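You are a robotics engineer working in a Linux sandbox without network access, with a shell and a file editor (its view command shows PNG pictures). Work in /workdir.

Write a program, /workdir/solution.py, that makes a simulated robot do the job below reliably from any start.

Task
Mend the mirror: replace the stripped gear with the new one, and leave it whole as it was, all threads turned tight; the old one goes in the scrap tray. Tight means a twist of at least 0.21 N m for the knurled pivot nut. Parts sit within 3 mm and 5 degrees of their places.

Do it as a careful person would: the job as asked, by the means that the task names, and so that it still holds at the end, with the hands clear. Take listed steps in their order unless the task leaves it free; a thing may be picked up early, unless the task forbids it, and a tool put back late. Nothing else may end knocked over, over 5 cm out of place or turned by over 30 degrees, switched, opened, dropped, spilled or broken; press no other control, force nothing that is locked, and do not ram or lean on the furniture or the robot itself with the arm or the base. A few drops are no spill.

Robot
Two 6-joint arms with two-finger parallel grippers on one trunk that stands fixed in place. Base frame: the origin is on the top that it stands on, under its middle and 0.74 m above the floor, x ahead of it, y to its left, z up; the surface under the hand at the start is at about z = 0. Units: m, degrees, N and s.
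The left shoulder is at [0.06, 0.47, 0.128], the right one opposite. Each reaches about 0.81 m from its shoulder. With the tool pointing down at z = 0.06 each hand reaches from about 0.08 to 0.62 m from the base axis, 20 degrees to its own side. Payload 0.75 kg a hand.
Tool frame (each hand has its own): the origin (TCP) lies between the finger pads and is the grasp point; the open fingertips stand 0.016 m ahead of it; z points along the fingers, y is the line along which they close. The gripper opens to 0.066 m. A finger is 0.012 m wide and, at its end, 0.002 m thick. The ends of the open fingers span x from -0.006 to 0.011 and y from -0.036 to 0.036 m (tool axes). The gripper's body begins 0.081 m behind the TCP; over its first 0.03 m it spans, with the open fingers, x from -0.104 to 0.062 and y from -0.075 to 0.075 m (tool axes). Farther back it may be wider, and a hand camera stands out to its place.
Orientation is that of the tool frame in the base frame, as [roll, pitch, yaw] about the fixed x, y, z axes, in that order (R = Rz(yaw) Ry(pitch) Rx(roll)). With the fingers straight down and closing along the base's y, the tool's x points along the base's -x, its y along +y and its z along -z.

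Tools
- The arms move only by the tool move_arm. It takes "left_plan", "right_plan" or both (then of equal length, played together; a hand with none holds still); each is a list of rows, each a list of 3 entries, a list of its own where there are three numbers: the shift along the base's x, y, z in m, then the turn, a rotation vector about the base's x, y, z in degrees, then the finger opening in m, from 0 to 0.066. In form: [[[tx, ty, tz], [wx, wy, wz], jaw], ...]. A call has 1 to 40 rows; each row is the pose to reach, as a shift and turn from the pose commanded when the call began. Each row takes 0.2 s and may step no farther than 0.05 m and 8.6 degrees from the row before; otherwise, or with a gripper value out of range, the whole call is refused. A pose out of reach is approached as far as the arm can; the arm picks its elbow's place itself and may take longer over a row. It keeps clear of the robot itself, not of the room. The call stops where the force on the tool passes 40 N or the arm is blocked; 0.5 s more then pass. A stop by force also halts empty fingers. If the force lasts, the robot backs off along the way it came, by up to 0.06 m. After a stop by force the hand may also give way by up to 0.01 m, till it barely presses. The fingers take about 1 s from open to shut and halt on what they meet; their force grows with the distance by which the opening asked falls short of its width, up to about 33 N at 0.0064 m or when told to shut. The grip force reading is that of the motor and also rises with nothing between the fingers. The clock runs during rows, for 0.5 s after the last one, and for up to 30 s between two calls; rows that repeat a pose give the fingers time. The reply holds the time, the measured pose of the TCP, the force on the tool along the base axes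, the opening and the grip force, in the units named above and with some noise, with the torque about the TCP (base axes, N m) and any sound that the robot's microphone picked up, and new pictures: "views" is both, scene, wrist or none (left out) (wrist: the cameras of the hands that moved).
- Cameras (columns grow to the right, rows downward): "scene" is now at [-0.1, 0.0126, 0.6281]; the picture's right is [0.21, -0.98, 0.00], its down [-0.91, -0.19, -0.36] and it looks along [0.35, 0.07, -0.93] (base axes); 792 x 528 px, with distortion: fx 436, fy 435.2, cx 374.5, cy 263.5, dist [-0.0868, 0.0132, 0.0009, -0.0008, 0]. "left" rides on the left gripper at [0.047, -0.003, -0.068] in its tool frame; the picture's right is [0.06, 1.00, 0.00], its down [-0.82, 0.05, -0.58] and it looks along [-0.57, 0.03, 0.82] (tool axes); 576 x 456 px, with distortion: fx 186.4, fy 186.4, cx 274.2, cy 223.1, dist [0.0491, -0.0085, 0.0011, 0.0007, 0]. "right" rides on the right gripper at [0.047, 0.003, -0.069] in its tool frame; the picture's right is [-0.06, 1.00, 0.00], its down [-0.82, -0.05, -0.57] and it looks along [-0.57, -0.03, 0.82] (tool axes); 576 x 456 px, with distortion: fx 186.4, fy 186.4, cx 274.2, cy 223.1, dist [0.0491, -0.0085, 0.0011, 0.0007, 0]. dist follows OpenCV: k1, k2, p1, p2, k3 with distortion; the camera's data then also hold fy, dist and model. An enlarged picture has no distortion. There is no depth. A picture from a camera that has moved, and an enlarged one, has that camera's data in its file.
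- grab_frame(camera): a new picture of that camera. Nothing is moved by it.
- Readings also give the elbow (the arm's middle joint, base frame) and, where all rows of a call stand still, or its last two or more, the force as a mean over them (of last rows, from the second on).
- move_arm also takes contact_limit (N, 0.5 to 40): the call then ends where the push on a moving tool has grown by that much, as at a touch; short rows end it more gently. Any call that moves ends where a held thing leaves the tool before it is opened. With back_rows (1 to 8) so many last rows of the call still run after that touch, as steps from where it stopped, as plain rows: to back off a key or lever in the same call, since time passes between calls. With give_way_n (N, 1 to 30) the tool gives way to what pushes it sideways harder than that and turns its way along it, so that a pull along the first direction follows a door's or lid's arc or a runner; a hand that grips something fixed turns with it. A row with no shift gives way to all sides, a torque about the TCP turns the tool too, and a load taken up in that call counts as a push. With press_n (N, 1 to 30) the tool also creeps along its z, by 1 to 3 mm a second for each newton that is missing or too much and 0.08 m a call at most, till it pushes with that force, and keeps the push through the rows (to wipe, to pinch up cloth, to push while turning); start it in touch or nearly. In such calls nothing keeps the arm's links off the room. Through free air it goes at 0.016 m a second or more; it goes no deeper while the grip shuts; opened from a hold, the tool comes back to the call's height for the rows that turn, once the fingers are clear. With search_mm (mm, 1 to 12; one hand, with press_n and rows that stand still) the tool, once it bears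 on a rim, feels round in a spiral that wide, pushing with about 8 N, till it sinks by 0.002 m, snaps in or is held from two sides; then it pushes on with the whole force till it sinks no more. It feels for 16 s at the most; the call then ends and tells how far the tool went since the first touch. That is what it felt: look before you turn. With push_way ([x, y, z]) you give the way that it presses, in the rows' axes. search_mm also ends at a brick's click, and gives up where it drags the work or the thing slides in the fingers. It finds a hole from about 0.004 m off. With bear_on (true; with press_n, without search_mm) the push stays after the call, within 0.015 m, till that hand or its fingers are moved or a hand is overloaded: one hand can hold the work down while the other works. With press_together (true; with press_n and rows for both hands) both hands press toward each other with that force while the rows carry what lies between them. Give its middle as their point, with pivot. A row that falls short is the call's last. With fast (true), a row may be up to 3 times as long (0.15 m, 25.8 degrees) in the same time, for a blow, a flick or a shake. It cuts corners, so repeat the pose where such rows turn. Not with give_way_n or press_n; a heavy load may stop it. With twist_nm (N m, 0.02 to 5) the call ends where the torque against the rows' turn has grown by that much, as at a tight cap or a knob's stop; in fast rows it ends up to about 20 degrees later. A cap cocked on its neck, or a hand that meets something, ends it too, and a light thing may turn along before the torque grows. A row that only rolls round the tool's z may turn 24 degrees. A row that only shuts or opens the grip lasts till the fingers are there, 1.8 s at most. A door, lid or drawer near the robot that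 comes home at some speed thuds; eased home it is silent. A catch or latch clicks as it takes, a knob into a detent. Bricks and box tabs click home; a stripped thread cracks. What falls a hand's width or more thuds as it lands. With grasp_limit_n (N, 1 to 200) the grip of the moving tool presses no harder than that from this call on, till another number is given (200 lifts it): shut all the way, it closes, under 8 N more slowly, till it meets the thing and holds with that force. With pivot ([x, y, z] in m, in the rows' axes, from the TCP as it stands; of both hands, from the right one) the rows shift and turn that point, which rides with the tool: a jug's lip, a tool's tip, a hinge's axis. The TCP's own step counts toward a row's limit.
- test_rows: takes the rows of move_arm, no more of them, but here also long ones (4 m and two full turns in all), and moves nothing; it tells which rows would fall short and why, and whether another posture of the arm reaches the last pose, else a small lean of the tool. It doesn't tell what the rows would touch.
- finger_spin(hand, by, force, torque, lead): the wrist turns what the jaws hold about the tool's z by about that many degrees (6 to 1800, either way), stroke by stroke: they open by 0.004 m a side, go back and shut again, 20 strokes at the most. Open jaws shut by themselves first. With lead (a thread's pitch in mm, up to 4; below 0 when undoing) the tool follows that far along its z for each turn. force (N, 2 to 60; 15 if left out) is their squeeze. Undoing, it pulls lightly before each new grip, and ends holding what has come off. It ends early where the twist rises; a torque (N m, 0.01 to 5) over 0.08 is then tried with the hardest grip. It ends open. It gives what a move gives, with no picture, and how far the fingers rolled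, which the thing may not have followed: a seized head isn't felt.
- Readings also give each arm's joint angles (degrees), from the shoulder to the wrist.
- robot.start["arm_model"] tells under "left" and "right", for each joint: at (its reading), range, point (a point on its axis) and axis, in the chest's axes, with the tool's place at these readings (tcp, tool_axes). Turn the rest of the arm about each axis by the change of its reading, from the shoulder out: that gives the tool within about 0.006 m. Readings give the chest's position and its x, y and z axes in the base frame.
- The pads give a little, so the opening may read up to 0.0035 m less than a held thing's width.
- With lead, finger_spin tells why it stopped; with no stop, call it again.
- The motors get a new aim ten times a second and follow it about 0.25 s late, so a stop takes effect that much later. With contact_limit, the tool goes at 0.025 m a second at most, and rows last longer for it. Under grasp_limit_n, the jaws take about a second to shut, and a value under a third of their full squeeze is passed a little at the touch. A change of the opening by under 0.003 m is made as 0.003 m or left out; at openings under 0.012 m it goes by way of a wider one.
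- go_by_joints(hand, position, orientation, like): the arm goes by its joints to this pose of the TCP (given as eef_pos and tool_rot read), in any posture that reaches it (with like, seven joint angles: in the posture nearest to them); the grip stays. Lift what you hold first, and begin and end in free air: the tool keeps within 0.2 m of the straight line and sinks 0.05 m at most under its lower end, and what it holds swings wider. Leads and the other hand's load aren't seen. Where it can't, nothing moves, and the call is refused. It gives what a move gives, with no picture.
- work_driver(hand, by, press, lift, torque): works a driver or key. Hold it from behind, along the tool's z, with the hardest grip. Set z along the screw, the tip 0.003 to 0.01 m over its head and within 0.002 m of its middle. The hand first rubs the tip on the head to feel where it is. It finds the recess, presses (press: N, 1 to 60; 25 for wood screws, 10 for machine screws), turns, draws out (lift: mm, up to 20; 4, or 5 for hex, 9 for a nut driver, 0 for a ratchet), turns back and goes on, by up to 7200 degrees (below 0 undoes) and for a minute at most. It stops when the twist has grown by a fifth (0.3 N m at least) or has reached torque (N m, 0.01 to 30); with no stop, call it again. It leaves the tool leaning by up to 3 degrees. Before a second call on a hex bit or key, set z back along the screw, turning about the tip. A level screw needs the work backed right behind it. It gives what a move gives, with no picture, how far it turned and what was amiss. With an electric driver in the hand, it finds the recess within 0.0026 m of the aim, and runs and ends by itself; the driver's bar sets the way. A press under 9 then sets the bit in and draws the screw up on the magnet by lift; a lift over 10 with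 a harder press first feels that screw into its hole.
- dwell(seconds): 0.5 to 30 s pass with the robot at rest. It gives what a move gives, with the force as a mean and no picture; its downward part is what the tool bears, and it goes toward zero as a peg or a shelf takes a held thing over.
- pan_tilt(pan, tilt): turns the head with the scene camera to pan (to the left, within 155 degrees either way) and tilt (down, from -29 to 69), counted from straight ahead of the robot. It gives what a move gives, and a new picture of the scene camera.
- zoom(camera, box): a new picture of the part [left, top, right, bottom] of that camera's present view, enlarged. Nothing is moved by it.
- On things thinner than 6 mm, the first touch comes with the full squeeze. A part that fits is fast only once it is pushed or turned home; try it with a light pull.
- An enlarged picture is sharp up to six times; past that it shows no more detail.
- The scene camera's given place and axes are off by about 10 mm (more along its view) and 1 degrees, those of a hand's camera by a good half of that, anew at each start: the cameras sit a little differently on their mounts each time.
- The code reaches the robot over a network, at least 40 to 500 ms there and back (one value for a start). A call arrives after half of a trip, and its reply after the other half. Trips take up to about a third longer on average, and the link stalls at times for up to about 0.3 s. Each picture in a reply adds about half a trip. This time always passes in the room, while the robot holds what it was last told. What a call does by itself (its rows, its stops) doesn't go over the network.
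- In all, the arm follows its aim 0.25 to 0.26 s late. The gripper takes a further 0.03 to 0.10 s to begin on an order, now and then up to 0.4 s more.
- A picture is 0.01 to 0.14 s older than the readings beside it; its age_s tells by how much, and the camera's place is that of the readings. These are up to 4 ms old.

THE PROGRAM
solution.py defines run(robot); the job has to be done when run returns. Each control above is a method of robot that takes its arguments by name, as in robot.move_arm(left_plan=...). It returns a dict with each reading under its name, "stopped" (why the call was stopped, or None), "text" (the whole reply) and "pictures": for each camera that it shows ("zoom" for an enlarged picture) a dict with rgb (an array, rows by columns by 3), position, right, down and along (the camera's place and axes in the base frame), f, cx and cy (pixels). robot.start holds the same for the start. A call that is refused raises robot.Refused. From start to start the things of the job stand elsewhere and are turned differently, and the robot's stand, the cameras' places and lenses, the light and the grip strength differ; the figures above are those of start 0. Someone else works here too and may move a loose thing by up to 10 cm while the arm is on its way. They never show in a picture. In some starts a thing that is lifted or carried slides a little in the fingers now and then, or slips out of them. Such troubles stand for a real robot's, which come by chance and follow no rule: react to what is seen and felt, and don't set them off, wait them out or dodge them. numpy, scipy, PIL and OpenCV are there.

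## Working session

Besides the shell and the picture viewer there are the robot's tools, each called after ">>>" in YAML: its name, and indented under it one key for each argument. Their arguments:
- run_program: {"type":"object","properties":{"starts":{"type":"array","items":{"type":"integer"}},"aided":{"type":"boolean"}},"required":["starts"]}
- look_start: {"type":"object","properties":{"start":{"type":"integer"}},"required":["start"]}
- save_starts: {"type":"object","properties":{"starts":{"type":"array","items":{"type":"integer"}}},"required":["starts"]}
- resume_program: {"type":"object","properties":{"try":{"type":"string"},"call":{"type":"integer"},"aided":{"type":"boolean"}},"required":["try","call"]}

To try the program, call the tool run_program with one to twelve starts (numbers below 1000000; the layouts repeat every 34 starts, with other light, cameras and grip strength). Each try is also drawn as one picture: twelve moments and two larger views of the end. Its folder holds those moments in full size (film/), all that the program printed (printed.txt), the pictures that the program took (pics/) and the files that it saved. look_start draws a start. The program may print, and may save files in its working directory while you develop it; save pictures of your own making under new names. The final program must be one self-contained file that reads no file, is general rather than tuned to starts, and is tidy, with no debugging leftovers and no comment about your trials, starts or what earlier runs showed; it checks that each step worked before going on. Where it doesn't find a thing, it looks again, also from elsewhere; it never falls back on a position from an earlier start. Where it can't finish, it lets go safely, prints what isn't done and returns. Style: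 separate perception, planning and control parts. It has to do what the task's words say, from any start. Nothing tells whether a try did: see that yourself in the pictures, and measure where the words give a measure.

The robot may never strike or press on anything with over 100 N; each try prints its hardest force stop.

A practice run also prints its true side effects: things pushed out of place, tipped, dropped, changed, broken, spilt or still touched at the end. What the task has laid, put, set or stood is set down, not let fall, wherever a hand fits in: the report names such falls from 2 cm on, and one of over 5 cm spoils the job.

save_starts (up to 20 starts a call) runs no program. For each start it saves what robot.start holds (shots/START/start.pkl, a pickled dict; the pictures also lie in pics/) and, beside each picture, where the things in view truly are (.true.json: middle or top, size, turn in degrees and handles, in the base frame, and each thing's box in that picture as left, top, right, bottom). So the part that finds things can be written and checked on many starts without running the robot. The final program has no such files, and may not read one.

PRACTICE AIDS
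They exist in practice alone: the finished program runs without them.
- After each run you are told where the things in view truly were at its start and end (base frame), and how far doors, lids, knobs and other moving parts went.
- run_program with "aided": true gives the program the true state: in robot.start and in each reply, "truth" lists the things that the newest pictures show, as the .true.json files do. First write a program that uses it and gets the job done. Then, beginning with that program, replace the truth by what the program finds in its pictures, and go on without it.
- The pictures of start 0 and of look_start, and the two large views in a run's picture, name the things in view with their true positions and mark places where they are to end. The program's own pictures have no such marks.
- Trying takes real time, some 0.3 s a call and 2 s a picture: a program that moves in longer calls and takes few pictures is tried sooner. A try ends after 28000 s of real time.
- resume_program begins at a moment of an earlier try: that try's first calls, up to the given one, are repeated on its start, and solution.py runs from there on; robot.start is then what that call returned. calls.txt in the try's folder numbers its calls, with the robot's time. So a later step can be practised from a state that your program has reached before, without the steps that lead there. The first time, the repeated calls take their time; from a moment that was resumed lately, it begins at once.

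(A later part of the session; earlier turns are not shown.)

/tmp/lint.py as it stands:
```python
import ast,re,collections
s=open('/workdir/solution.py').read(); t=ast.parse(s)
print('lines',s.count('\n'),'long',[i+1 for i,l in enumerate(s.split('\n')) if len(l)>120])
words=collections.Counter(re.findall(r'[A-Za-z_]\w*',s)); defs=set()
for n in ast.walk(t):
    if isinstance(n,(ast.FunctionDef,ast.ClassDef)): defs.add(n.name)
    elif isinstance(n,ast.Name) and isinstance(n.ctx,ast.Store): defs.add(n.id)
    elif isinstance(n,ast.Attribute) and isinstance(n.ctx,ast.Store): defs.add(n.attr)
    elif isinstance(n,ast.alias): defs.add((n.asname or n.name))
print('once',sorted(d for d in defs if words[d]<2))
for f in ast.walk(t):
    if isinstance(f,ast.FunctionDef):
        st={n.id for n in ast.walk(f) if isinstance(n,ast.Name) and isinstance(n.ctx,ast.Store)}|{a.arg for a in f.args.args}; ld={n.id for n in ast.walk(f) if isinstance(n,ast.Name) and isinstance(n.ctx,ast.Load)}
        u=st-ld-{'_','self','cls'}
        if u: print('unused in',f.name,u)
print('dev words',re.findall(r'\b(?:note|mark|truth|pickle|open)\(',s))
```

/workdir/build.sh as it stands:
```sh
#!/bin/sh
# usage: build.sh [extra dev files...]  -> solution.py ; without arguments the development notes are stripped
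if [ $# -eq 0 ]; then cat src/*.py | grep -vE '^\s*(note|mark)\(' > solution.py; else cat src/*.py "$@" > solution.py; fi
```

```bash
cd /workdir && cat src/a_base.py src/b_things.py src/g_repair.py
```

```text
"""Replace the stripped gear in a door mirror's fold drive.

The drive is a stack on a post (gear, thrust ring, spring, knurled nut) under a cover.
The arm on the post's side takes the stack apart and builds it up again with the new
gear; the old gear goes to the scrap tray, by way of the other arm where that is needed.

Parts of this file: geometry, the things, perception, planning, control, the job.
Units are metres, radians and newtons. Poses are 4 x 4 matrices.
"""
from contextlib import suppress
from copy import copy
from dataclasses import dataclass
from functools import cached_property, partial
from itertools import product

import cv2
import numpy as np
from scipy import ndimage
from scipy.optimize import least_squares
from scipy.spatial import Delaunay
from scipy.spatial.transform import Rotation


class Trouble(Exception):
    """A step could not be done."""


class NoRoom(Trouble):
    """No motion could be planned; nothing has moved."""


# ======================================================================================
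# Geometry
# ======================================================================================

DEG = np.pi / 180
UP = np.array([0.0, 0.0, 1.0])


def turn(vector):
    """Rotation matrix of a rotation vector."""
    return cv2.Rodrigues(np.array(vector, float))[0]


def turn_vector(matrix):
    return Rotation.from_matrix(matrix).as_rotvec()


def about_z(angle):
    c, s = np.cos(angle), np.sin(angle)
    return np.array([[c, -s, 0], [s, c, 0], [0, 0, 1]])


def about_y(angle):
    c, s = np.cos(angle), np.sin(angle)
    return np.array([[c, 0, s], [0, 1, 0], [-s, 0, c]])


def pose(position=(0, 0, 0), axes=None):
    result = np.eye(4)
    result[:3, 3] = position
    if axes is not None:
        result[:3, :3] = axes
    return result


def inverse(frame):
    return pose(-frame[:3, :3].T @ frame[:3, 3], frame[:3, :3].T)


def place(frame, points):
    """Points given in a frame, seen from outside it."""
    return np.asarray(points, float) @ frame[:3, :3].T + frame[:3, 3]


def shifted(frame, shift):
    return pose(shift) @ frame


def raised(frame, height):
    return shifted(frame, height * UP)


def nudged(frame, step):
    """The frame turned about its origin by step[:3] and shifted by step[3:]."""
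    return pose(frame[:3, 3] + step[3:], turn(step[:3]) @ frame[:3, :3])


def spun(frame, angle, pivot):
    """The frame turned about the vertical through one of its own points."""
    middle = place(frame, pivot)
    return upright(middle, angle) @ shifted(frame, -middle)


def difference(frame, other):
    """The step that nudges the other frame onto this one."""
    return np.r_[turn_vector(frame[:3, :3] @ other[:3, :3].T), frame[:3, 3] - other[:3, 3]]


def upright(position, heading=0.0):
    return pose(position, about_z(heading))


def hanging(position, heading):
    """Tool pose with the fingers straight down and the tool's x along the heading."""
    return pose(position, about_z(heading) @ np.diag([1.0, -1.0, -1.0]))


def heading_of(frame):
    return np.arctan2(frame[1, 0], frame[0, 0])


def levelled(frame):
    """The frame stood upright on the table."""
    return upright(frame[:3, 3] * [1, 1, 0], heading_of(frame))


def tilt_of(frame):
    """Angle between the frame's z axis and the vertical, up or down."""
    return np.arccos(min(1.0, abs(frame[2, 2])))


def is_upright(frame):
    return frame[2, 2] > 0.7


def plumb_axis(frame):
    """Which of the frame's axes is nearest to the vertical, and whether it points up (1) or down (-1)."""
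    axis = int(np.argmax(abs(frame[2, :3])))
    return axis, np.sign(frame[2, axis])


def squared(frame):
    """The frame's axes, turned the least that makes one of them vertical."""
    axis, side = plumb_axis(frame)
    nearest = side * frame[:3, axis]
    return turn(unit(np.cross(nearest, UP)) * np.arccos(min(1.0, nearest[2]))) @ frame[:3, :3]


def unit(vectors):
    return vectors / np.maximum(np.linalg.norm(vectors, axis=-1, keepdims=True), 1e-12)


def length(vector):
    return float(np.linalg.norm(vector))


def grid(*axes):
    return np.stack(np.meshgrid(*axes, indexing="ij"), -1).reshape(-1, len(axes))


def rounded(points, radius):
    """Points on a ball round each of these points."""
    return (np.asarray(points)[:, None] + radius * unit(grid(*[[-1.0, 0.0, 1.0]] * 3))).reshape(-1, 3)


class Kinematics:
    """One arm's chain: base, shoulder, elbow, forearm roll, wrist pitch, tool roll."""

    UPPER_ARM, FOREARM, HAND, CRANK = 0.3059, 0.300, 0.1997, 11.25 * DEG
    LOW = np.array([-170, -100, 20, -170, 12, -170]) * DEG
    HIGH = np.array([170, 68, 172, 170, 123, 170]) * DEG

    def __init__(self, side):
        self.shoulder = np.array([0.06, 0.47 * side, 0.128])

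    def links(self, joints):
        """The elbow, the wrist and the tool's pose at these joint angles."""
        base = about_z(joints[0])
        forearm = base @ about_y(joints[1] + joints[2])
        axes = forearm @ about_z(joints[3]) @ about_y(joints[4]) @ about_z(joints[5])
        elbow = self.shoulder + self.UPPER_ARM * (base @ about_y(joints[1] + self.CRANK))[:, 2]
        wrist = elbow + self.FOREARM * forearm[:, 2]
        return elbow, wrist, pose(wrist + self.HAND * axes[:, 2], axes)

    def tool(self, joints):
        return self.links(joints)[2]

    def joints(self, tool):
        """Joint angles for a tool pose, elbow up; the arm is stretched if it is too far."""
        upper, fore = self.UPPER_ARM, self.FOREARM
        wrist = tool[:3, 3] - self.HAND * tool[:3, 2] - self.shoulder
        bend = np.arccos(np.clip((wrist @ wrist - upper**2 - fore**2) / (2 * upper * fore), -1, 1))
        lean = (np.arctan2(np.hypot(*wrist[:2]), wrist[2])
                - np.arctan2(fore * np.sin(bend), upper + fore * np.cos(bend)))
        base = np.arctan2(wrist[1], wrist[0])
        rest = (about_z(base) @ about_y(lean + bend)).T @ tool[:3, :3]
        return np.array([base, lean - self.CRANK, bend + self.CRANK,
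                         np.arctan2(rest[1, 2], rest[0, 2]), np.arccos(np.clip(rest[2, 2], -1, 1)),
                         np.arctan2(rest[2, 1], -rest[2, 0])])

    def allows(self, joints):
        return bool(np.all(joints > self.LOW) and np.all(joints < self.HIGH))


class Solid:
    """A box, or an upright cylinder, about the origin of its frame."""

    def __init__(self, frame, half, round_=False, bevel=0.0):
        self.frame, self.half, self.round, self.bevel = frame, np.array(half, float), round_, bevel

    @classmethod
    def box(cls, low, high, bevel=0.0):
        low, high = np.array(low, float), np.array(high, float)
        return cls(pose((low + high) / 2), (high - low) / 2, bevel=bevel)

    @classmethod
    def drum(cls, x, y, radius, bottom, top):
        return cls(pose([x, y, (bottom + top) / 2]), [radius, radius, (top - bottom) / 2], True)

    def moved(self, frame):
        return Solid(frame @ self.frame, self.half, self.round, self.bevel)

    def grown(self, margin):
        return Solid(self.frame, self.half + margin, self.round, self.bevel)

    @property
    def top(self):
        return self.frame[2, 3] + abs(self.frame[2, :3]) @ self.half

    @cached_property
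    def core(self):
        """Points whose convex hull, grown by the bevel, is the solid."""
        if self.round:
            ends = [circle(self.half[0], height, 16)[:, :3] for height in (-self.half[2], self.half[2])]
            return place(self.frame, np.vstack(ends))
        return place(self.frame, grid(*np.c_[self.bevel - self.half, self.half - self.bevel]))

    @property
    def corners(self):
        """Points whose convex hull is the solid."""
        return rounded(self.core, self.bevel) if self.bevel else self.core

    def edge_points(self, spacing):
        """Points along the edges of a box."""
        points = grid(*(np.linspace(-half, half, 2 + int(2 * half / spacing)) for half in self.half))
        return place(self.frame, points[np.isclose(abs(points), self.half).sum(1) >= 2])

    def distance(self, points):
        """Distance of each point from the surface, below zero inside."""
        x, y, z = np.tensordot(self.frame[:3, :3], points - self.frame[:3, 3], (0, -1))
        if self.round:
            over = [np.sqrt(x * x + y * y) - self.half[0], abs(z) - self.half[2]]
        else:
            over = [abs(along) - (half - self.bevel) for along, half in zip((x, y, z), self.half)]
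        outside = np.sqrt(sum(np.maximum(along, 0) ** 2 for along in over))
        return outside + np.minimum(np.max(over, 0), 0) - self.bevel

    def hides(self, eye, points, slack=0.0012):
        """Whether the solid stands between the eye and each point."""
        start = place(inverse(self.frame), eye)
        way = (points - eye) @ self.frame[:3, :3]
        way = np.where(abs(way) < 1e-9, 1e-9, way)
        near, far = (-self.half - start) / way, (self.half - start) / way
        enter, leave = np.minimum(near, far).max(1), np.maximum(near, far).min(1)
        if self.round:
            a, b = (way[:, :2] ** 2).sum(1), way[:, :2] @ start[:2]
            root = np.sqrt(np.maximum(b * b - a * (start[:2] @ start[:2] - self.half[0] ** 2), 0))
            enter, leave = np.maximum(enter, (-b - root) / a), np.minimum(leave, (-b + root) / a)
        return (enter < np.minimum(leave, 1 - slack / np.linalg.norm(way, axis=1))) & (leave > 0)


# An outline is an array with one row per edge sample: the point, the edge's direction
# and a shade. Seen along the edge from the camera's side, shade 1 means darker on the
# left, -1 darker on the right, and 0 that it may be either.

def segment(start, end, count, shade=0):
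    start, end = np.array(start, float), np.array(end, float)
    share = (np.arange(count)[:, None] + 0.5) / count
    return np.c_[start + share * (end - start), np.tile(unit(end - start), (count, 1)),
                 np.full(count, shade)]


def circle(radius, height, count, shade=0, middle=(0.0, 0.0)):
    angle = np.arange(count) * 2 * np.pi / count
    cos, sin, flat = np.cos(angle), np.sin(angle), np.zeros(count)
    return np.c_[middle[0] + radius * cos, middle[1] + radius * sin, flat + height,
                 -sin, cos, flat, flat + shade]


def polygon(corners, spacing, shade=0, trim=0.0):
    """The sides of a closed polygon, leaving out a length at each corner."""
    corners = np.array(corners, float)
    sides = []
    for start, end in zip(corners, np.roll(corners, -1, 0)):
        cut = trim * unit(end - start)
        count = max(1, round((length(end - start) - 2 * trim) / spacing))
        sides.append(segment(start + cut, end - cut, count, shade))
    return np.vstack(sides)


def rectangle(x0, x1, half_y, height, spacing, shade=0, trim=0.0):
    corners = [(x0, -half_y, height), (x1, -half_y, height), (x1, half_y, height), (x0, half_y, height)]
    return polygon(corners, spacing, shade, trim)


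def moved_outline(frame, outline):
    return np.c_[place(frame, outline[:, :3]), outline[:, 3:6] @ frame[:3, :3].T, outline[:, 6]]


def box_outline(box, eye, spacing, shade=1, creases=False):
    """The silhouette of a box with rounded edges, and its creases if they are wanted."""
    viewer, core, edges = place(inverse(box.frame), eye), box.half - box.bevel, []
    for along, first, second in ((0, 1, 2), (1, 2, 0), (2, 0, 1)):
        for signs in ((1, 1), (1, -1), (-1, 1), (-1, -1)):
            corner, run = np.zeros(3), np.zeros(3)
            corner[[first, second]], run[along] = core[[first, second]] * signs, core[along]
            facing = viewer[[first, second]] * signs > box.half[[first, second]]
            count = max(1, round(2 * core[along] / spacing))
            if facing[0] != facing[1]:
                outward = unit(np.cross(run, viewer - corner))
                if outward @ corner < 0:
                    outward, run = -outward, -run
                corner = corner + box.bevel * outward
                edges.append(segment(corner - run, corner + run, count, shade))
            elif facing[0] and creases:
                edges.append(segment(corner - run, corner + run, max(1, count // 2)))
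    return moved_outline(box.frame, np.vstack(edges))


def unhidden(outline, eye, solids):
    hidden = np.any([solid.hides(eye, outline[:, :3]) for solid in solids], 0)
    return outline[~hidden]


# ======================================================================================
# The things
# ======================================================================================

# The fingers, in the tool frame. They taper toward their tips, which touch first.
WIDE_OPEN = 0.066
TIP_AHEAD, TIP_NEAR, TIP_FAR, TIP_THICKNESS = 0.016, 0.0087, -0.0011, 0.0019
FINGER_BACK = np.array([-0.362, 0.1016, -1.0])
FINGER_RIDGE = np.array([0.2024, 0.44, -1.0])


def finger_corners(gap, depth):
    """Corners of the cross-section of the finger on the +y side, this far behind its tip."""
    far, inner = TIP_FAR + depth * FINGER_BACK[0], gap / 2 + depth * FINGER_BACK[1]
    near, outer = TIP_NEAR + depth * FINGER_RIDGE[0], gap / 2 + TIP_THICKNESS + depth * FINGER_RIDGE[1]
    return np.array([[x, y, TIP_AHEAD - depth] for x in (far, near) for y in (inner, outer)])


# The gripper's body, the bracket across it, and the camera.
HAND_BODY = (Solid.box([-0.036, -0.076, -0.14], [0.036, 0.076, -0.081]),
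             Solid.box([-0.106, -0.034, -0.14], [0.068, 0.034, -0.081]),
             Solid.box([0.035, -0.024, -0.081], [0.066, 0.024, -0.056]))
HAND_EDGES = np.vstack([block.edge_points(0.016) for block in HAND_BODY])


def hand_points(*gaps):
    """Points on the hand's body, and on its fingers at these openings."""
    sections = [finger_corners(gap, depth) * [1, side, 1]
                for gap, side, depth in product(gaps, (-1, 1), np.arange(0, 0.09, 0.008))]
    return np.vstack([*sections, HAND_EDGES[HAND_EDGES[:, 2] > -0.135]])


ARM_RADIUS = 0.042
ROBOT_BODY = (Solid.drum(0.0, 0.0, 0.054, 0.0, 0.05), Solid.drum(0.0, 0.0, 0.040, 0.0, 0.11),
              Solid.drum(-0.005, 0.0, 0.032, 0.0, 0.5), Solid.drum(-0.005, 0.0, 0.032, 0.5, 0.7),
              *(Solid.drum(0.06, y, radius, 0.0, top)
                for y in (-0.47, 0.47) for radius, top in ((0.108, 0.022), (0.088, 0.06), (0.066, 0.17))),
              *(Solid.box([-0.14, y - 0.06, 0.0], [0.0, y + 0.06, 0.11]) for y in (-0.47, 0.47)))

# The scrap tray. Its frame lies on the table under its middle, x along its length.
TRAY = Solid.box([-0.065, -0.050, 0.0], [0.065, 0.050, 0.028])
TRAY_FLOOR = 0.004
TRAY_BOTTOM = Solid.box([-0.065, -0.050, 0.0], [0.065, 0.050, TRAY_FLOOR])
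TRAY_WALLS = (*(Solid.box([x - 0.002, -0.050, 0.0], [x + 0.002, 0.050, 0.028]) for x in (-0.063, 0.063)),
              *(Solid.box([-0.065, y - 0.002, 0.0], [0.065, y + 0.002, 0.028]) for y in (-0.048, 0.048)))

# The board with the repair leaflet. Its frame lies under the middle of its front edge, x toward its back.
BOARD_LEAN = 28 * DEG
BOARD = (Solid.box([-0.008, -0.22, 0.0], [0.04, 0.22, 0.305]).moved(pose(axes=about_y(BOARD_LEAN))),
         Solid.box([0.07, -0.22, 0.0], [0.20, 0.22, 0.14]))

# The mirror on its plate. Its frame lies on the table under the post, x toward the mirror's head.
PLATE = Solid.box([-0.110, -0.062, 0.0], [0.1003, 0.062, 0.011])
BRACKET = Solid.box([-0.096, -0.058, 0.011], [-0.084, 0.058, 0.078])
SAIL = Solid.box([-0.084, -0.050, 0.011], [-0.064, 0.055, 0.080])
STALK = Solid.box([-0.070, -0.032, 0.011], [0.060, 0.032, 0.052])
CARRIER = Solid.box([-0.031, -0.0291, 0.052], [0.085, 0.0291, 0.0594])
RIM = Solid.box([-0.0247, -0.0246, 0.0594], [0.0535, 0.0246, 0.0668])
MOTOR = Solid.drum(0.0413, 0.0, 0.010, 0.06, 0.096)
HEAD = Solid.box([0.070, -0.038, 0.048], [0.275, 0.040, 0.170], bevel=0.02)
BOLTS = grid([-0.050, 0.085], [-0.049, 0.049], [0.015])
POST_TOP, POST_RADIUS, SHANK_TOP, SHANK_RADIUS = 0.1316, 0.0053, 0.111, 0.008
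SHANK = Solid.drum(0.0, 0.0, SHANK_RADIUS, 0.06, SHANK_TOP)
THREAD = Solid.drum(0.0, 0.0, POST_RADIUS - 0.0003, 0.06, POST_TOP)
MIRROR_BODY = (PLATE, BRACKET, SAIL, STALK, CARRIER, RIM, MOTOR, HEAD, SHANK, THREAD)


@dataclass(frozen=True, eq=False)
class Part:
    """A part of the drive. Its frame lies in the middle of its underside, z up.

    radius is half of its width in the grip, seat its height when mounted, and grip_height
    where the fingertips take it. likeness is the share of its outline that shows as edges
    in a good picture; rims are the circles at its top, as radius and depth.
    """
    name: str
    radius: float
    height: float
    seat: float
    grip_height: float
    likeness: float
    rims: tuple = ()
    teeth: int = 0

    @property
    def body(self):
        if self is COVER:
            return Solid.box([-0.043, -0.028, 0.0], [0.043, 0.028, self.height], bevel=0.0045)
        return Solid.drum(0.0, 0.0, self.radius, 0.0, self.height)

    @property
    def points(self):
        """Points round its top and bottom edges."""
        if self is COVER:
            return grid(np.linspace(-0.043, 0.043, 5), [-0.028, 0.028], [0.0, self.height / 2, self.height])
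        return np.vstack([circle(self.radius, height, 12)[:, :3] for height in (0.0, self.height)])

    @property
    def middle(self):
        return self.height / 2 * UP

    @property
    def phases(self):
        """The turns at which its outline has to be tried."""
        return np.arange(4) * np.pi / 2 / self.teeth if self.teeth else [0.0]

    @property
    def opening(self):
        """How far the fingers open to pass it."""
        return min(WIDE_OPEN, 2 * self.radius + 0.018)

    @property
    def parting(self):
        """How far the fingers open to let go of it."""
        return min(WIDE_OPEN, 2 * self.radius + 0.009)

    @property
    def flip(self):
        """Its pose when it is turned over where it stands; all but the cover are the same either way up."""
        return pose(self.height * UP, np.diag([1.0, -1.0, -1.0]))

    @property
    def stances(self):
        """The axes with which it can rest, from upright to the farthest from that; flat parts fall flat."""
        if self is COVER:
            return [*(about_y(angle * DEG) for angle in (0, 90, -90, 180)), turn([np.pi / 2, 0, 0])]
        return [np.eye(3), about_y(np.pi / 2)] if self.height > 0.8 * self.radius else [np.eye(3)]

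    @property
    def mounted(self):
        """Its pose in the mirror's frame."""
        return pose([0.016 if self is COVER else 0.0, 0.0, self.seat])

    def heights(self, frame):
        """How high its lowest and its highest point are at a pose."""
        heights = place(frame, self.points)[:, 2]
        return heights.min(), heights.max()

    def resting(self, spot, axes):
        """Its pose when it rests on a spot with these axes."""
        frame = pose(spot - axes @ self.middle, axes)
        return raised(frame, spot[2] - self.heights(frame)[0])

    def is_pinched(self, grip):
        """Whether, at this pose in the tool's frame, it is held by a wall rather than across its width."""
        return self is COVER and abs(grip[1, 0]) > 0.7


OLD_GEAR = Part("stripped gear", 0.020, 0.015, 0.068, 0.005, 0.80, ((0.0091, 0.0),), 24)
NEW_GEAR = Part("new gear", 0.020, 0.015, 0.068, 0.005, 0.92, ((0.0091, 0.0),), 24)
RING = Part("thrust ring", 0.018, 0.010, 0.083, 0.003, 0.85,
            ((0.018, 0.0007), (0.0173, 0.0), (0.0095, 0.0), (0.0082, 0.001)))
SPRING = Part("pivot spring", 0.014, 0.024, 0.093, 0.011, 0.88, ((0.0138, 0.0015), (0.0108, 0.0015)))
NUT = Part("pivot nut", 0.016, 0.014, 0.1168, 0.003, 0.85,
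           ((0.016, 0.0005), (0.0155, 0.0), (0.0072, 0.0), (0.0063, 0.0009)))
COVER = Part("drive cover", 0.028, 0.078, 0.0622, 0.050, 0.98)
COVER_WALL = 0.003


class Repair:
    """The steps of the repair. Each picks up from wherever a failed attempt has left things."""

    ATTEMPTS = 8

    def __init__(self, robot):
        self.link, self.bench = Link(robot), Bench()
        self.hands = [Hand(self.link, name, self.bench) for name in ("left", "right")]
        self.hands[0].partner, self.hands[1].partner = self.hands[::-1]
        self.lookout = Lookout(self.link, self.bench, self.hands)
        self.porter = Porter(self.bench, self.lookout)
        self.fitter = None

    def steps(self):
        yield "look over the bench", self.get_ready
        for part in (COVER, NUT, SPRING, RING, OLD_GEAR):
            yield f"take off the {part.name}", partial(self.remove, part)
        for part in (NEW_GEAR, RING, SPRING, NUT, COVER):
            yield f"put on the {part.name}", partial(self.install, part)
        yield "lay the stripped gear in the scrap tray", self.scrap
        yield "clear the hands", self.stand_clear

    def get_ready(self):
        if self.fitter is None:
            for hand in self.hands:
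                hand.calibrate_camera()
            self.lookout.survey()
            hand = min(self.hands, key=lambda hand: place(inverse(self.bench.mirror), hand.chain.shoulder)[0])
            self.fitter = Fitter(hand, self.bench, self.lookout)
        self.lookout.calibrate(self.fitter.hand, at_post=True)
        if not self.lookout.search_table(NEW_GEAR):
            raise Trouble("the new gear is not to be found")

    def locate(self, part):
        """Make sure that a part's whereabouts are known; one that fell may have come down on the mirror."""
        bench = self.bench
        if part in bench.mounted or part in bench.lying or any(hand.load is part for hand in self.hands):
            return
        searches = [partial(self.lookout.search_mirror, self.fitter.hand), self.lookout.search_table]
        off_post = (bench.last_seen[part] - bench.mirror)[:3, 3]
        if length(off_post[:2]) > 0.06 + 0.6 * off_post[2]:
            searches.reverse()
        if not any(search(part) for search in searches):
            raise Trouble(f"the {part.name} is not to be found")

    def remove(self, part):
        hand, bench = self.fitter.hand, self.bench
        self.locate(part)
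        if part in bench.mounted:
            self.fitter.take_off(part)
        elif part in bench.lying and bench.over_drive(bench.lying[part]):
            self.porter.fetch(hand, part, LEANING)
        if hand.load is part:
            self.porter.park(hand, self.scrapper if part is OLD_GEAR else None, LEANING, or_anywhere=True)

    @property
    def scrapper(self):
        """The hand on the tray's side."""
        if self.bench.tray is None:
            return self.fitter.hand.partner
        return min(self.hands, key=lambda hand: length(hand.chain.shoulder - self.bench.tray[:3, 3]))

    def scrap(self):
        hand = self.scrapper
        self.locate(OLD_GEAR)
        if OLD_GEAR in self.bench.lying and self.bench.in_tray(self.bench.lying[OLD_GEAR]):
            return
        if hand.load is None:
            self.porter.fetch(hand, OLD_GEAR, LEANING)
        self.porter.lay_in_tray(hand)

    def install(self, part):
        hand, bench = self.fitter.hand, self.bench
        if hand.load is not None and not (hand.load is part and self.fitter.holds_squarely()):
            self.porter.park(hand, hand)
        for other in (COVER, part):
            self.locate(other)
        if part in bench.mounted:
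            self.fitter.take_off(part)
        if hand.load is None:
            self.porter.fetch(hand, part)
        self.fitter.bring_over_post()
        self.fitter.put_on(part)

    def stand_clear(self):
        for hand in self.hands:
            hand.rest()

    def back_off(self):
        """Draw the hands straight up from whatever they were at; a part that is on the post stays there."""
        for hand in self.hands:
            if not hand.resting:
                hand.anchor()
                if hand.load in self.bench.mounted:
                    hand.let_go()
                over_post = length((hand.pose - self.bench.mirror)[:2, 3]) < 0.05
                hand.rise(max(0.0, (0.22 if over_post else 0.12) - hand.pose[2, 3]))

    def attempt(self, step, attempts=ATTEMPTS):
        """Do a step, backing off and trying again after trouble or after a fit that broke down on a poor picture."""
        for attempt in range(attempts):
            try:
                if attempt and self.bench.mirror is not None:
                    self.back_off()
                return step()
            except (Trouble, ValueError, LookupError) as trouble:
                note("TROUBLE", trouble if isinstance(trouble, Trouble) else "EXC " + __import__("traceback").format_exc())
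                last = trouble
        raise Trouble(last)

    def put_away(self, hand):
        if hand.load is not None:
            self.porter.park(hand)
        hand.rest()

    def give_up(self):
        """Set down what the hands hold, and take them out of the way."""
        if self.bench.mirror is not None:
            for step in (self.back_off, *(partial(self.put_away, hand) for hand in self.hands)):
                with suppress(Trouble):
                    self.attempt(step, 3)

    def carry_out(self):
        steps = list(self.steps())
        for index, (name, step) in enumerate(steps):
            mark(self, name, index)
            try:
                self.attempt(step)
            except Trouble as trouble:
                self.give_up()
                print(f"Stopped: {trouble}. Not done: {'; '.join(name for name, _ in steps[index:])}.")
                return
        print("The mirror is mended, and the stripped gear lies in the scrap tray.")


def run(robot):
    Repair(robot).carry_out()
```

```bash
cd /workdir && cat /tmp/mk.sh; time sh /tmp/mk.sh "0:17" "17:34" 2>&1 | tail -40
```

```text
cd /workdir; (OMP_NUM_THREADS=1 python3 dev/mock.py $1 > /tmp/o0.txt 2>&1 & OMP_NUM_THREADS=1 python3 dev/mock.py $2 > /tmp/o1.txt 2>&1; wait); cat /tmp/o0.txt /tmp/o1.txt | sed 's/tray.*calls/calls/' | cut -c1-190
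0 OK  [0.14 0.1 ] calls 169 tests 3 rows 963 room -0 put on the new gea stroke 220 risk 6.2 edge 85 20s 
1 OK  [0.14 0.1 ] calls 169 tests 3 rows 1001 room 0 take off the strip stroke 220 risk 2.6 edge 105 15s 
2 OK  [0.14 0.  ] calls 186 tests 6 rows 1153 room -0 put on the new gea stroke 220 risk 0.7 edge 136 63s 
3 OK  [0.14 0.1 ] calls 169 tests 3 rows 965 room -0 put on the new gea stroke 220 risk 1.9 edge 105 19s 
4 OK  [0.14 0.1 ] calls 166 tests 0 rows 1028 room -0 put on the new gea stroke 220 risk 4.4 edge 105 28s 
5 OK  [ 0.16 -0.15] calls 170 tests 3 rows 1097 room -0 put on the new gea stroke 220 risk 10.4 edge 90 31s 
6 OK  [ 0.16 -0.1 ] calls 167 tests 1 rows 1018 room -0 put on the new gea stroke 220 risk 6.9 edge 90 24s 
7 OK  [0.14 0.1 ] calls 168 tests 2 rows 1055 room -0 put on the new gea stroke 220 risk 3.1 edge 93 39s 
8 OK  [0.14 0.1 ] calls 171 tests 5 rows 1024 room -0 put on the new gea stroke 220 risk 12.0 edge 45 30s 
9 OK  [0.14 0.1 ] calls 189 tests 9 rows 1087 room -0 put on the new gea stroke 220 risk 5.7 edge 45 44s 
10 OK  [ 0.12 -0.05] calls 170 tests 4 rows 1004 room -0 put on the new gea stroke 190 risk 3.3 edge 83 31s 
11 OK  [ 0.22 -0.15] calls 170 tests 4 rows 1021 room -0 put on the new gea stroke 220 risk 5.9 edge 85 24s 
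12 OK  [0.14 0.2 ] calls 186 tests 5 rows 1070 room -0 put on the new gea stroke 220 risk 5.2 edge 65 22s 
13 OK  [0.14 0.1 ] calls 169 tests 3 rows 1013 room -0 put on the new gea stroke 220 risk 6.2 edge 85 24s 
14 OK  [ 0.16 -0.1 ] calls 185 tests 5 rows 1097 room -0 put on the new gea stroke 220 risk 7.7 edge 21 22s 
15 OK  [0.14 0.  ] calls 170 tests 4 rows 1034 room -0 put on the new gea stroke 220 risk 3.1 edge 105 12s 
16 OK  [ 0.22 -0.15] calls 173 tests 7 rows 1002 room -0 put on the new gea stroke 220 risk 4.8 edge 85 25s 
17 OK  [ 0.16 -0.1 ] calls 173 tests 7 rows 1028 room -0 put on the new gea stroke 220 risk 4.3 edge 90 23s 
18 OK  [0.14 0.1 ] calls 190 tests 10 rows 1183 room -0 put on the new gea stroke 220 risk 6.7 edge 65 57s 
19 OK  [ 0.16 -0.25] calls 169 tests 2 rows 1081 room -0 put on the new gea stroke 220 risk 14.2 edge 50 24s 
20 OK  [0.13 0.2 ] calls 166 tests 0 rows 988 room -0 put on the new gea stroke 220 risk 3.1 edge 85 16s 
21 OK  [0.13 0.11] calls 168 tests 2 rows 995 room -0 put on the new gea stroke 220 risk 5.7 edge 85 24s 
22 OK  [0.13 0.2 ] calls 166 tests 0 rows 986 room 0 take off the strip stroke 220 risk 3.1 edge 85 27s 
23 OK  [0.15 0.11] calls 183 tests 3 rows 1117 room -0 put on the new gea stroke 220 risk 4.6 edge 85 60s 
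24 OK  [ 0.16 -0.1 ] calls 169 tests 2 rows 1029 room -0 put on the new gea stroke 220 risk 4.8 edge 89 17s 
25 OK  [ 0.13 -0.21] calls 166 tests 0 rows 1024 room -0 put on the new gea stroke 220 risk 12.1 edge 53 31s 
26 OK  [0.14 0.11] calls 171 tests 5 rows 1023 room -0 put on the new gea stroke 220 risk 3.7 edge 93 25s 
27 OK  [0.13 0.2 ] calls 168 tests 2 rows 973 room -0 put on the new gea stroke 220 risk 1.8 edge 85 16s 
28 OK  [0.14 0.21] calls 188 tests 8 rows 1108 room -0 put on the new gea stroke 220 FELT risk 4.7 edge 44 32s 
29 OK  [0.14 0.21] calls 201 tests 7 rows 1214 room -0 put on the new gea stroke 220 FELT risk 11.9 edge 45 56s 
30 OK  [ 0.1  -0.15] calls 172 tests 6 rows 1001 room -0 take off the strip stroke 220 risk 10.2 edge 90 23s 
31 OK  [0.14 0.2 ] calls 184 tests 4 rows 1102 room 0 take off the strip stroke 220 risk 9.5 edge 65 25s 
32 OK  [0.13 0.2 ] calls 169 tests 3 rows 1099 room -0 put on the new gea stroke 220 risk 3.1 edge 85 16s 
33 OK  [ 0.16 -0.  ] calls 169 tests 3 rows 1031 room -0 put on the new gea stroke 220 risk 5.4 edge 56 15s 
real	8m9.601s
user	11m21.545s
sys	0m4.424s
```

```bash
cd /workdir && cat src/f1_lookout.py src/f2_porter.py
```

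```text
# ======================================================================================
# The job
# ======================================================================================

class Lookout:
    """Keeps what is known of the bench up to date, with the head's camera and the hands' cameras."""

    TILT = 69
    # How far, in turn and shift, a hand's view of the mirror may differ from what was known of it.
    FROM_OVERVIEW = np.array([0.1 * DEG, 0.1 * DEG, 1.2 * DEG, 0.01, 0.01, 0.0005])
    FROM_OTHER_HAND = np.array([0.4 * DEG, 0.4 * DEG, 0.8 * DEG, 0.002, 0.002, 0.002])

    def __init__(self, link, bench, hands):
        self.link, self.bench, self.hands = link, bench, hands
        self.head_shift = np.zeros(3)
        self.finds = []

    def head_shot(self, picture):
        return Shot(picture, shifted(Shot.given_frame(picture), self.head_shift))

    def overview(self, pan=0, tilt=TILT):
        shot = self.head_shot(self.link.call("pan_tilt", pan=pan, tilt=tilt)["pictures"]["scene"])
        for hand in self.hands:
            shot.mask_out(*hand.hulls)
        return shot

    def survey(self):
        """Find the mirror and what stands round it. The mirror's height corrects that of the head's camera."""
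        bench = self.bench
        for pan, tilt in ((0, self.TILT), (30, 62), (-30, 62), (0, 50)):
            shot = self.overview(pan, tilt)
            mirror = spot_mirror(shot, bench.mounted)
            if mirror is not None:
                bench.mirror, self.head_shift = levelled(mirror), -mirror[2, 3] * UP
                shot.frame = shifted(shot.frame, self.head_shift)
                board = spot_board(shot, bench.mirror)
                bench.clutter = [] if board is None else [solid.moved(board) for solid in BOARD]
                bench.edge = spot_table_edge(shot, bench.mirror, bench.obstacles())
                self.look_round(shot)
                return
        raise Trouble("the mirror is not to be seen")

    def look_round(self, shot=None):
        """See afresh where the table is bare and where the tray stands."""
        bench, shot = self.bench, shot or self.overview()
        self.note_tray(shot)
        bench.note_table(spot_bare_table(shot, bench.obstacles()))

    def note_tray(self, shot):
        tray = spot_tray(shot, self.bench.mirror)
        if tray is not None:
            self.bench.tray = tray
        return tray is not None

    def see_mirror(self, hand, known, at_post):
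        """The mirror's pose as a hand's camera sees it, from over the post or from beside the head."""
        position = place(known, 0.28 * UP) if at_post else plan_side_view(hand.chain, known)
        outward = -known[:3, 0] if at_post else position - known[:3, 3]
        doubt = [0.012, 0.012, 0.005] if at_post else [0.008, 0.008, 0.003]
        for rise, least_support in ((0.0, 0.65), (0.05, 0.6), (-0.03, 0.5)):
            hand.go_to_view(position + rise * UP, np.arctan2(outward[1], outward[0]))
            shot = hand.look(place(known, grid([-0.135, 0.12], [-0.08, 0.08], [0.0, 0.11])))
            fit = find_mirror_from_hand(shot, known, self.bench.mounted, doubt)
            note("find mirror", hand.name, fit, known)
            if fit.support > least_support:
                return fit.frame
        raise Trouble(f"the {hand.name} camera does not find the mirror")

    def calibrate(self, hand, at_post):
        """Learn from a view of the mirror how the arm's readings are off."""
        bench, known = self.bench, levelled(self.bench.mirror)
        if hand.calibrated:
            return
        seen = self.see_mirror(hand, known, at_post)
        seen = hand.level_by(seen, known, self.FROM_OVERVIEW if at_post else self.FROM_OTHER_HAND)
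        if at_post:
            bench.mirror = seen
            self.sight_post(hand)
            bench.mirror = hand.level_by(bench.mirror, known, self.FROM_OVERVIEW)
            shift = (bench.mirror - known)[:3, 3] * [1, 1, 0]
            self.head_shift += shift
            bench.clutter = [solid.moved(pose(shift)) for solid in bench.clutter]
        hand.calibrated = True

    def view_drive(self, hand, covered):
        """Go over the drive; returns a shot of it and the plate."""
        mirror = self.bench.mirror
        hand.travel(mirror @ hanging([0.016, 0, 0.21] if covered else [0, 0, 0.18], np.pi))
        return hand.look(place(mirror, grid([-0.10, 0.10], [-0.065, 0.065], [0.01, 0.09])), past_load=True)

    def sight_post(self, hand):
        """Go over the post and refine the mirror's pose from there; returns the shots, the closest last."""
        bench = self.bench
        shots = [self.view_drive(hand, COVER in bench.mounted)]
        if COVER not in bench.mounted:
            shots.append(hand.see(raised(bench.mirror, 0.07), 0.028, 0.075))
        fit = fit_mirror(shots, bench.mirror, bench.mounted)
        note("sight post", "", fit, bench.mirror)
        if fit.support < 0.4:
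            raise Trouble("the hand's camera has lost the mirror")
        bench.mirror = fit.frame
        return shots

    def search_mirror(self, hand, part):
        """Look for a fallen part on the drive and on the plate; returns whether it is there."""
        bench, hand.jaw = self.bench, part.opening
        if part is COVER:
            frame = find_loose_cover(self.view_drive(hand, covered=True), bench.mirror)
        else:
            shots = self.sight_post(hand)
            if COVER not in bench.mounted and height_on_post(shots[-1], bench.mirror, part):
                bench.mounted.append(part)
                return True
            frame = find_on_plate(shots[0], bench.mirror, part)
        if frame is not None:
            bench.find(part, frame)
        return frame is not None

    def view_from_hand(self, hand, position, heading):
        """The view from a position, unless the hand cannot get there."""
        self.calibrate(hand, at_post=False)
        with suppress(NoRoom):
            hand.go_to_view(position, heading)
            yield hand.look(), hand.look

    def view_from_head(self):
        shot = self.overview()
        self.look_round(shot)
        return shot, lambda points: self.head_shot(
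            self.link.call("zoom", camera="scene", box=zoom_box(shot, points))["pictures"]["zoom"])

    def views(self, last_seen):
        """Wide shots of the table, each with the means to enlarge a part of it."""
        hands = sorted((hand for hand in self.hands if hand.load is None), key=lambda hand: hand.resting)
        if last_seen is not None and hands:
            yield from self.view_from_hand(hands[0], np.r_[last_seen[:2, 3], 0.26], heading_of(hands[0].pose))
        yield self.view_from_head()
        for hand in hands:
            side = np.sign(hand.chain.shoulder[1])
            for x, y, heading in ((0.30, 0.08, 90), (0.30, 0.30, 90), (0.03, 0.24, 180), (0.20, 0.20, 0)):
                yield from self.view_from_hand(hand, np.array([x, side * y, 0.30]), side * heading * DEG)

    def sightings(self, part):
        """Poses at which a part seems to lie, first where it was last seen and then all over the table."""
        bench, last_seen = self.bench, self.bench.last_seen.get(part)
        below = [] if last_seen is None else [place(last_seen, part.middle)]
        for shot, enlarge in self.views(last_seen):
            for spot in map(bench.spot_under, spot_likely_places(shot, part, bench.obstacles())[:5] + below):
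                close = enlarge(spot + space_over(part.body.half[0] + 0.03, part.height))
                frame = recognise(close, part, spot, 0.025)
                if frame is not None and not bench.is_in_mirror(place(frame, part.middle)):
                    yield bench.standing(part, frame)
            below = []

    def search_table(self, part):
        """Returns whether a part is found on the table. A find that twice came to nothing is the last resort."""
        chosen = None
        for frame in self.sightings(part):
            if sum(length((frame - find)[:3, 3]) < 0.03 for find in self.finds) < 2:
                chosen = frame
                break
            chosen = frame if chosen is None else chosen
        if chosen is not None:
            self.finds.append(chosen)
            self.bench.find(part, chosen)
        return chosen is not None

    def view_end_of_cover(self, hand):
        """Look at a cover that lies on its side from beyond one end, to see which end is the open one."""
        cover = self.bench.lying[COVER]
        middle = place(cover, COVER.middle)
        outward = cover[:3, 2] * np.sign(cover[:3, 2] @ (hand.chain.shoulder + [0.2, 0, 0] - middle) + 1e-9)
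        hand.go_to_view(middle + 0.1 * outward + 0.15 * UP, np.arctan2(outward[1], outward[0]))
        if is_reversed(hand.see(cover, COVER.body.half[0] + 0.02, COVER.height), cover):
            self.bench.find(COVER, cover @ COVER.flip)


class Porter:
    """Moves parts about on the table."""

    def __init__(self, bench, lookout):
        self.bench, self.lookout = bench, lookout

    def set_down(self, hand, tool):
        """Stand the load where it is at this pose of the tool, and draw the hand away."""
        part = hand.load
        hand.line_to(raised(tool, 0.022))
        hand.settle(raised(tool, 0.012), 0.002, 1)
        height = hand.feel_down(raised(tool, -0.024)) - 0.024
        note("rest", part.name, height)
        if not -0.018 < height < 0.010:
            self.bench.shunned.append(tool[:3, 3] * [1, 1, 0])
            raise Trouble(f"the {part.name} found no flat place to stand on")
        hand.relax()
        self.bench.lying[part] = self.bench.standing(part, hand.let_go(part.parting))
        hand.rise(part.height + 0.015)

    def choose_parking(self, hand, taker, manner, or_anywhere):
        """The tool's pose at which to let go of the load; a spot that the arm cannot get to is shunned."""
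        bench, part = self.bench, hand.load
        plan = partial(plan_parking, bench, hand.chain, part, hand.grip)
        for _ in range(4):
            choice = plan(taker and taker.chain, manner)
            if choice.room < GOOD_ROOM and or_anywhere:
                choice = plan()
            elif choice.room < GOOD_ROOM and part is OLD_GEAR and taker and COVER in bench.mounted:
                on_cover = plan_handover_on_cover(bench, hand.chain, part, hand.grip, taker.chain)
                choice = max(choice, on_cover, key=lambda option: option.room)
            if choice.room <= LEAST_ROOM:
                break
            if hand.first_in_reach([choice], LEAST_ROOM, 0.04) is not None:
                return choice.tool
            bench.shunned.append(choice.tool[:3, 3] * [1, 1, 0])
        raise Trouble(f"there is no room on the table for the {part.name}")

    def park(self, hand, taker=None, manner=SQUARELY, or_anywhere=False):
        """Stand the load on bare table, where this hand or another can take it again."""
        self.lookout.look_round()
        tool = self.choose_parking(hand, taker, manner, or_anywhere)
        frame = tool @ hand.grip
        hand.travel(raised(tool, 0.04))
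        hand.see_load()
        self.set_down(hand, frame @ inverse(hand.grip))

    def choose_grasp(self, part, ways):
        """The first of these ways, each a hand, its manner and the room wanted, to give a grasp of a part."""
        bench = self.bench
        for hand, manner, least_room in ways:
            hand.jaw = part.opening
            grasps = plan_grasps(hand.chain, part, bench.lying[part], bench.obstacles(part), manner)
            tool = hand.first_in_reach([grasp for grasp in grasps if not hand.was_balked_at(grasp.tool)], least_room)
            if tool is not None:
                return hand, manner, tool
        bench.lose(part)
        raise Trouble(f"no hand can get at the {part.name}")

    def aim_at(self, hand, part, tool, within):
        """Look at a part that the hand is on its way to; returns the tool's pose for it as it lies now."""
        bench, known = self.bench, self.bench.lying[part]
        fit = find_part(hand.see(known, part.body.half[0] + within, part.height), part, known, within)
        note("find", part.name, fit, known)
        if fit.support < 0.58 * part.likeness:
            bench.lose(part)
            raise Trouble(f"the {part.name} is not where it was")
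        bench.lying[part], change = fit.frame, difference(fit.frame, known)
        if is_upright(known) and part is not COVER:
            tool = shifted(tool, change[3:])
        elif length(change[:3]) < 30 * DEG:
            tool = fit.frame @ inverse(known) @ tool
        else:
            raise Trouble(f"the {part.name} lies another way round")
        if hand.room_at(tool, part) < 0.001:
            raise Trouble(f"the hand has no room at the {part.name}")
        return tool

    def pick_up(self, hand, part, tool):
        """Take a part from where it lies, looking at it twice on the way down to a pose of the tool."""
        bench, back = self.bench, run_up(part, self.bench.lying[part], tool)
        self.lookout.calibrate(hand, at_post=False)
        hand.jaw = part.opening
        hand.travel(lifted(hand.chain, tool @ back, tool[2, 3] + 0.09))
        for within in (0.025, 0.008):
            tool = self.aim_at(hand, part, tool, within)
            bottom, top = part.heights(bench.lying[part])
            hand.approach(raised(tool @ back, top + TIP_AHEAD + 0.012 - (tool @ back)[2, 3]), tool, 0.02)
        if back[2, 3]:
            hand.approach(tool @ back, tool)
        if hand.room_at(tool, part) < FAIR_ROOM and not back[2, 3]:
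            hand.approach_by_feel(tool)
        else:
            hand.approach(tool, tool)
            hand.come_to(tool)
        frame = bench.lying[part]
        bench.lose(part)
        hand.close_on(part, frame if part is COVER or frame[:3, 2] @ tool[:3, 2] < 0 else frame @ part.flip)
        hand.rise(POST_TOP + 0.02 - bottom if bench.over_drive(frame) and bottom < POST_TOP else 0.025)
        hand.see_load()

    def take(self, hand, part, manner, enough_room=FAIR_ROOM):
        """Pick a part up in the way wanted, or else in any way; returns the hand that has it, and whether as wanted."""
        ways = [(hand, manner, enough_room)]
        for room in (FAIR_ROOM, LEAST_ROOM, 0.001):
            ways += [(hand, manner, room), (hand, LEANING, room), (hand.partner, LEANING, room), (hand, ANYHOW, room)]
        carrier, its_manner, tool = self.choose_grasp(part, ways)
        self.pick_up(carrier, part, tool)
        return carrier, carrier is hand and its_manner is manner

    def fetch(self, hand, part, manner=SQUARELY):
        """Get a part into this hand. Where it cannot be taken as it lies, things are first moved or turned over."""
        bench = self.bench
        if hand.partner.load is not None:
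            self.park(hand.partner, hand, manner)
        blocker = find_blocker(bench, hand.chain, part)
        if blocker is not None:
            self.park(self.take(hand, blocker, LEANING)[0], hand)
        if part is COVER and plumb_axis(bench.lying[part])[0] != 2:
            self.lookout.view_end_of_cover(hand)
        for enough_room in (FAIR_ROOM, *[LEAST_ROOM] * 4):
            frame = bench.lying[part]
            carrier, as_wanted = self.take(hand, part, manner, enough_room)
            if as_wanted:
                return
            if is_upright(frame):
                bench.shunned.append(frame[:3, 3])
            self.park(carrier, hand, manner)
        raise Trouble(f"the {part.name} cannot be got into the {hand.name} hand")

    def tool_over_tray(self, hand):
        tool = hand.first_in_reach(plan_scrapping(self.bench, hand.chain, hand.load, hand.grip), 0.001)
        if tool is None:
            raise Trouble("there is no room for the hand over the tray")
        return tool

    def lay_in_tray(self, hand):
        """Lay the load in the tray, which is looked at again from right above, and see that it lies there."""
        bench, part = self.bench, hand.load
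        self.lookout.look_round()
        for _ in range(4):
            if bench.tray is None:
                break
            expected, tool = bench.tray, self.tool_over_tray(hand)
            hand.travel(lifted(hand.chain, tool, 0.12))
            if not self.lookout.note_tray(hand.look(past_load=True)):
                bench.tray = None
                hand.rest()
                self.lookout.look_round()
            elif length((bench.tray - expected)[:3, 3]) < 0.025:
                hand.see_load()
                tool = self.tool_over_tray(hand)
                hand.travel(raised(tool, 0.05))
                self.set_down(hand, tool)
                return self.check_in_tray(hand, part)
        raise Trouble("the scrap tray is not to be found")

    def check_in_tray(self, hand, part):
        bench = self.bench
        hand.rise(0.07)
        self.lookout.note_tray(hand.look())
        bench.lose(part)
        guess = bench.last_seen[part]
        fit = find_part(hand.see(guess, part.radius + 0.025, part.height), part, guess, 0.025)
        note("in tray", fit, guess)
        if fit.support < 0.58 * part.likeness or not bench.in_tray(fit.frame):
            raise Trouble(f"the {part.name} is not to be seen in the tray")
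```

```bash
cd /workdir && ./build.sh && python /tmp/lint.py; awk 'length>120{print FILENAME": "FNR": "length}' solution.py; md5sum solution.py; cp -r src /tmp/src_045
```

```text
lines 2628 long []
once []
unused in board_outline {'eye'}
dev words []
ee388b29e7f9fe253dbab4609c9a5555  solution.py
```

```bash
cd /workdir && grep -n "board_outline" -A12 src/c3_scene.py | head -60; grep -n "def " src/c1_edges.py
```

```text
98:def board_outline(eye):
99-    """The edges of the leaflet and the lines between its panels."""
100-    across = [segment([0, -0.21, z], [0, 0.21, z], count) for z, count in ((0.0, 60), (0.142, 30))]
101-    upward = [segment([0, y, 0], [0, y, 0.25], 40 if abs(y) > 0.2 else 15) for y in (-0.21, -0.103, 0, 0.103, 0.21)]
102-    return moved_outline(pose(axes=about_y(BOARD_LEAN)), np.vstack(across + upward))
103-
104-
105-def spot_board(shot, mirror):
106-    """The pose of the leaflet's board beside the mirror, or None: a printed sheet with table round its foot."""
107-    colours, shot = Colours(shot), shot.without([*ROBOT_BODY, HEAD.moved(mirror)], 0.005)
108-    sheet = (cv2.dilate(colours.print.astype(np.uint8), np.ones((35, 35))) > 0) & ~colours.table
109-    across, heights = np.linspace(-0.2, 0.2, 9), [0.01, 0.05, 0.1, 0.15]
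110-    inside = grid([0.0], across, heights) @ about_y(-BOARD_LEAN)
--
122:    fit = search_outline(shot, board_outline, guesses, (0.07, 0.0), [0.02, 0.02, 0.05, 0.02, 0.02, 0.003], 2.0)[0]
123-    note("board", fit, frame)
124-    return levelled(fit.frame)
125-
126-
127-def spot_table_edge(shot, mirror, solids):
128-    """The table's edge beside the mirror, as a frame with x outward, or None: the line where its warm colour ends."""
129-    warmth, shot = Colours(shot).warmth, shot.without(solids, 0.005)
130-    outward, along = np.arange(0.08, 0.4, 0.004), np.arange(-0.5, 0.5, 0.01)
131-    steepest, edge = 0.035, None
132-    for side, angle in product((-90, 90), range(-6, 7)):
133-        frame = mirror @ upright([0.08, 0, 0], (side + angle) * DEG)
134-        pixels = shot.project(place(frame, grid(outward, along, [0.0]))).reshape(len(outward), len(along), 2)
9:    def __init__(self, picture, frame=None):
21:    def given_frame(picture):
26:    def eye(self):
29:    def within(self, frame):
35:    def without(self, solids, margin=0.0):
41:    def mask_out(self, *hulls):
50:    def project(self, points):
62:    def rays(self, pixels):
67:    def on_level(self, pixels, height):
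72:    def cells(self, pixels):
77:    def shows(self, pixels, border=3):
81:    def sample(self, image, pixels):
86:    def trace(self, outline):
92:    def edges_near(self, pixels, normals, shades, reach):
110:    def slopes(self, blur):
126:    def merit(self):
133:def visible_edges(shot, outline_of, frame):
141:def fit_outline(views, start, spread, reaches, expected=None):
177:def best_shifts(shot, outline_of, frame, shifts, count, blur=2.0, slopes=None):
196:def search_outline(shot, outline_of, guesses, within, spread, blur=2.5):
209:def finger_outline(gap):
223:def mask_fingers(shot, tool, gap):
229:def find_fingers(shots, gaps):
```

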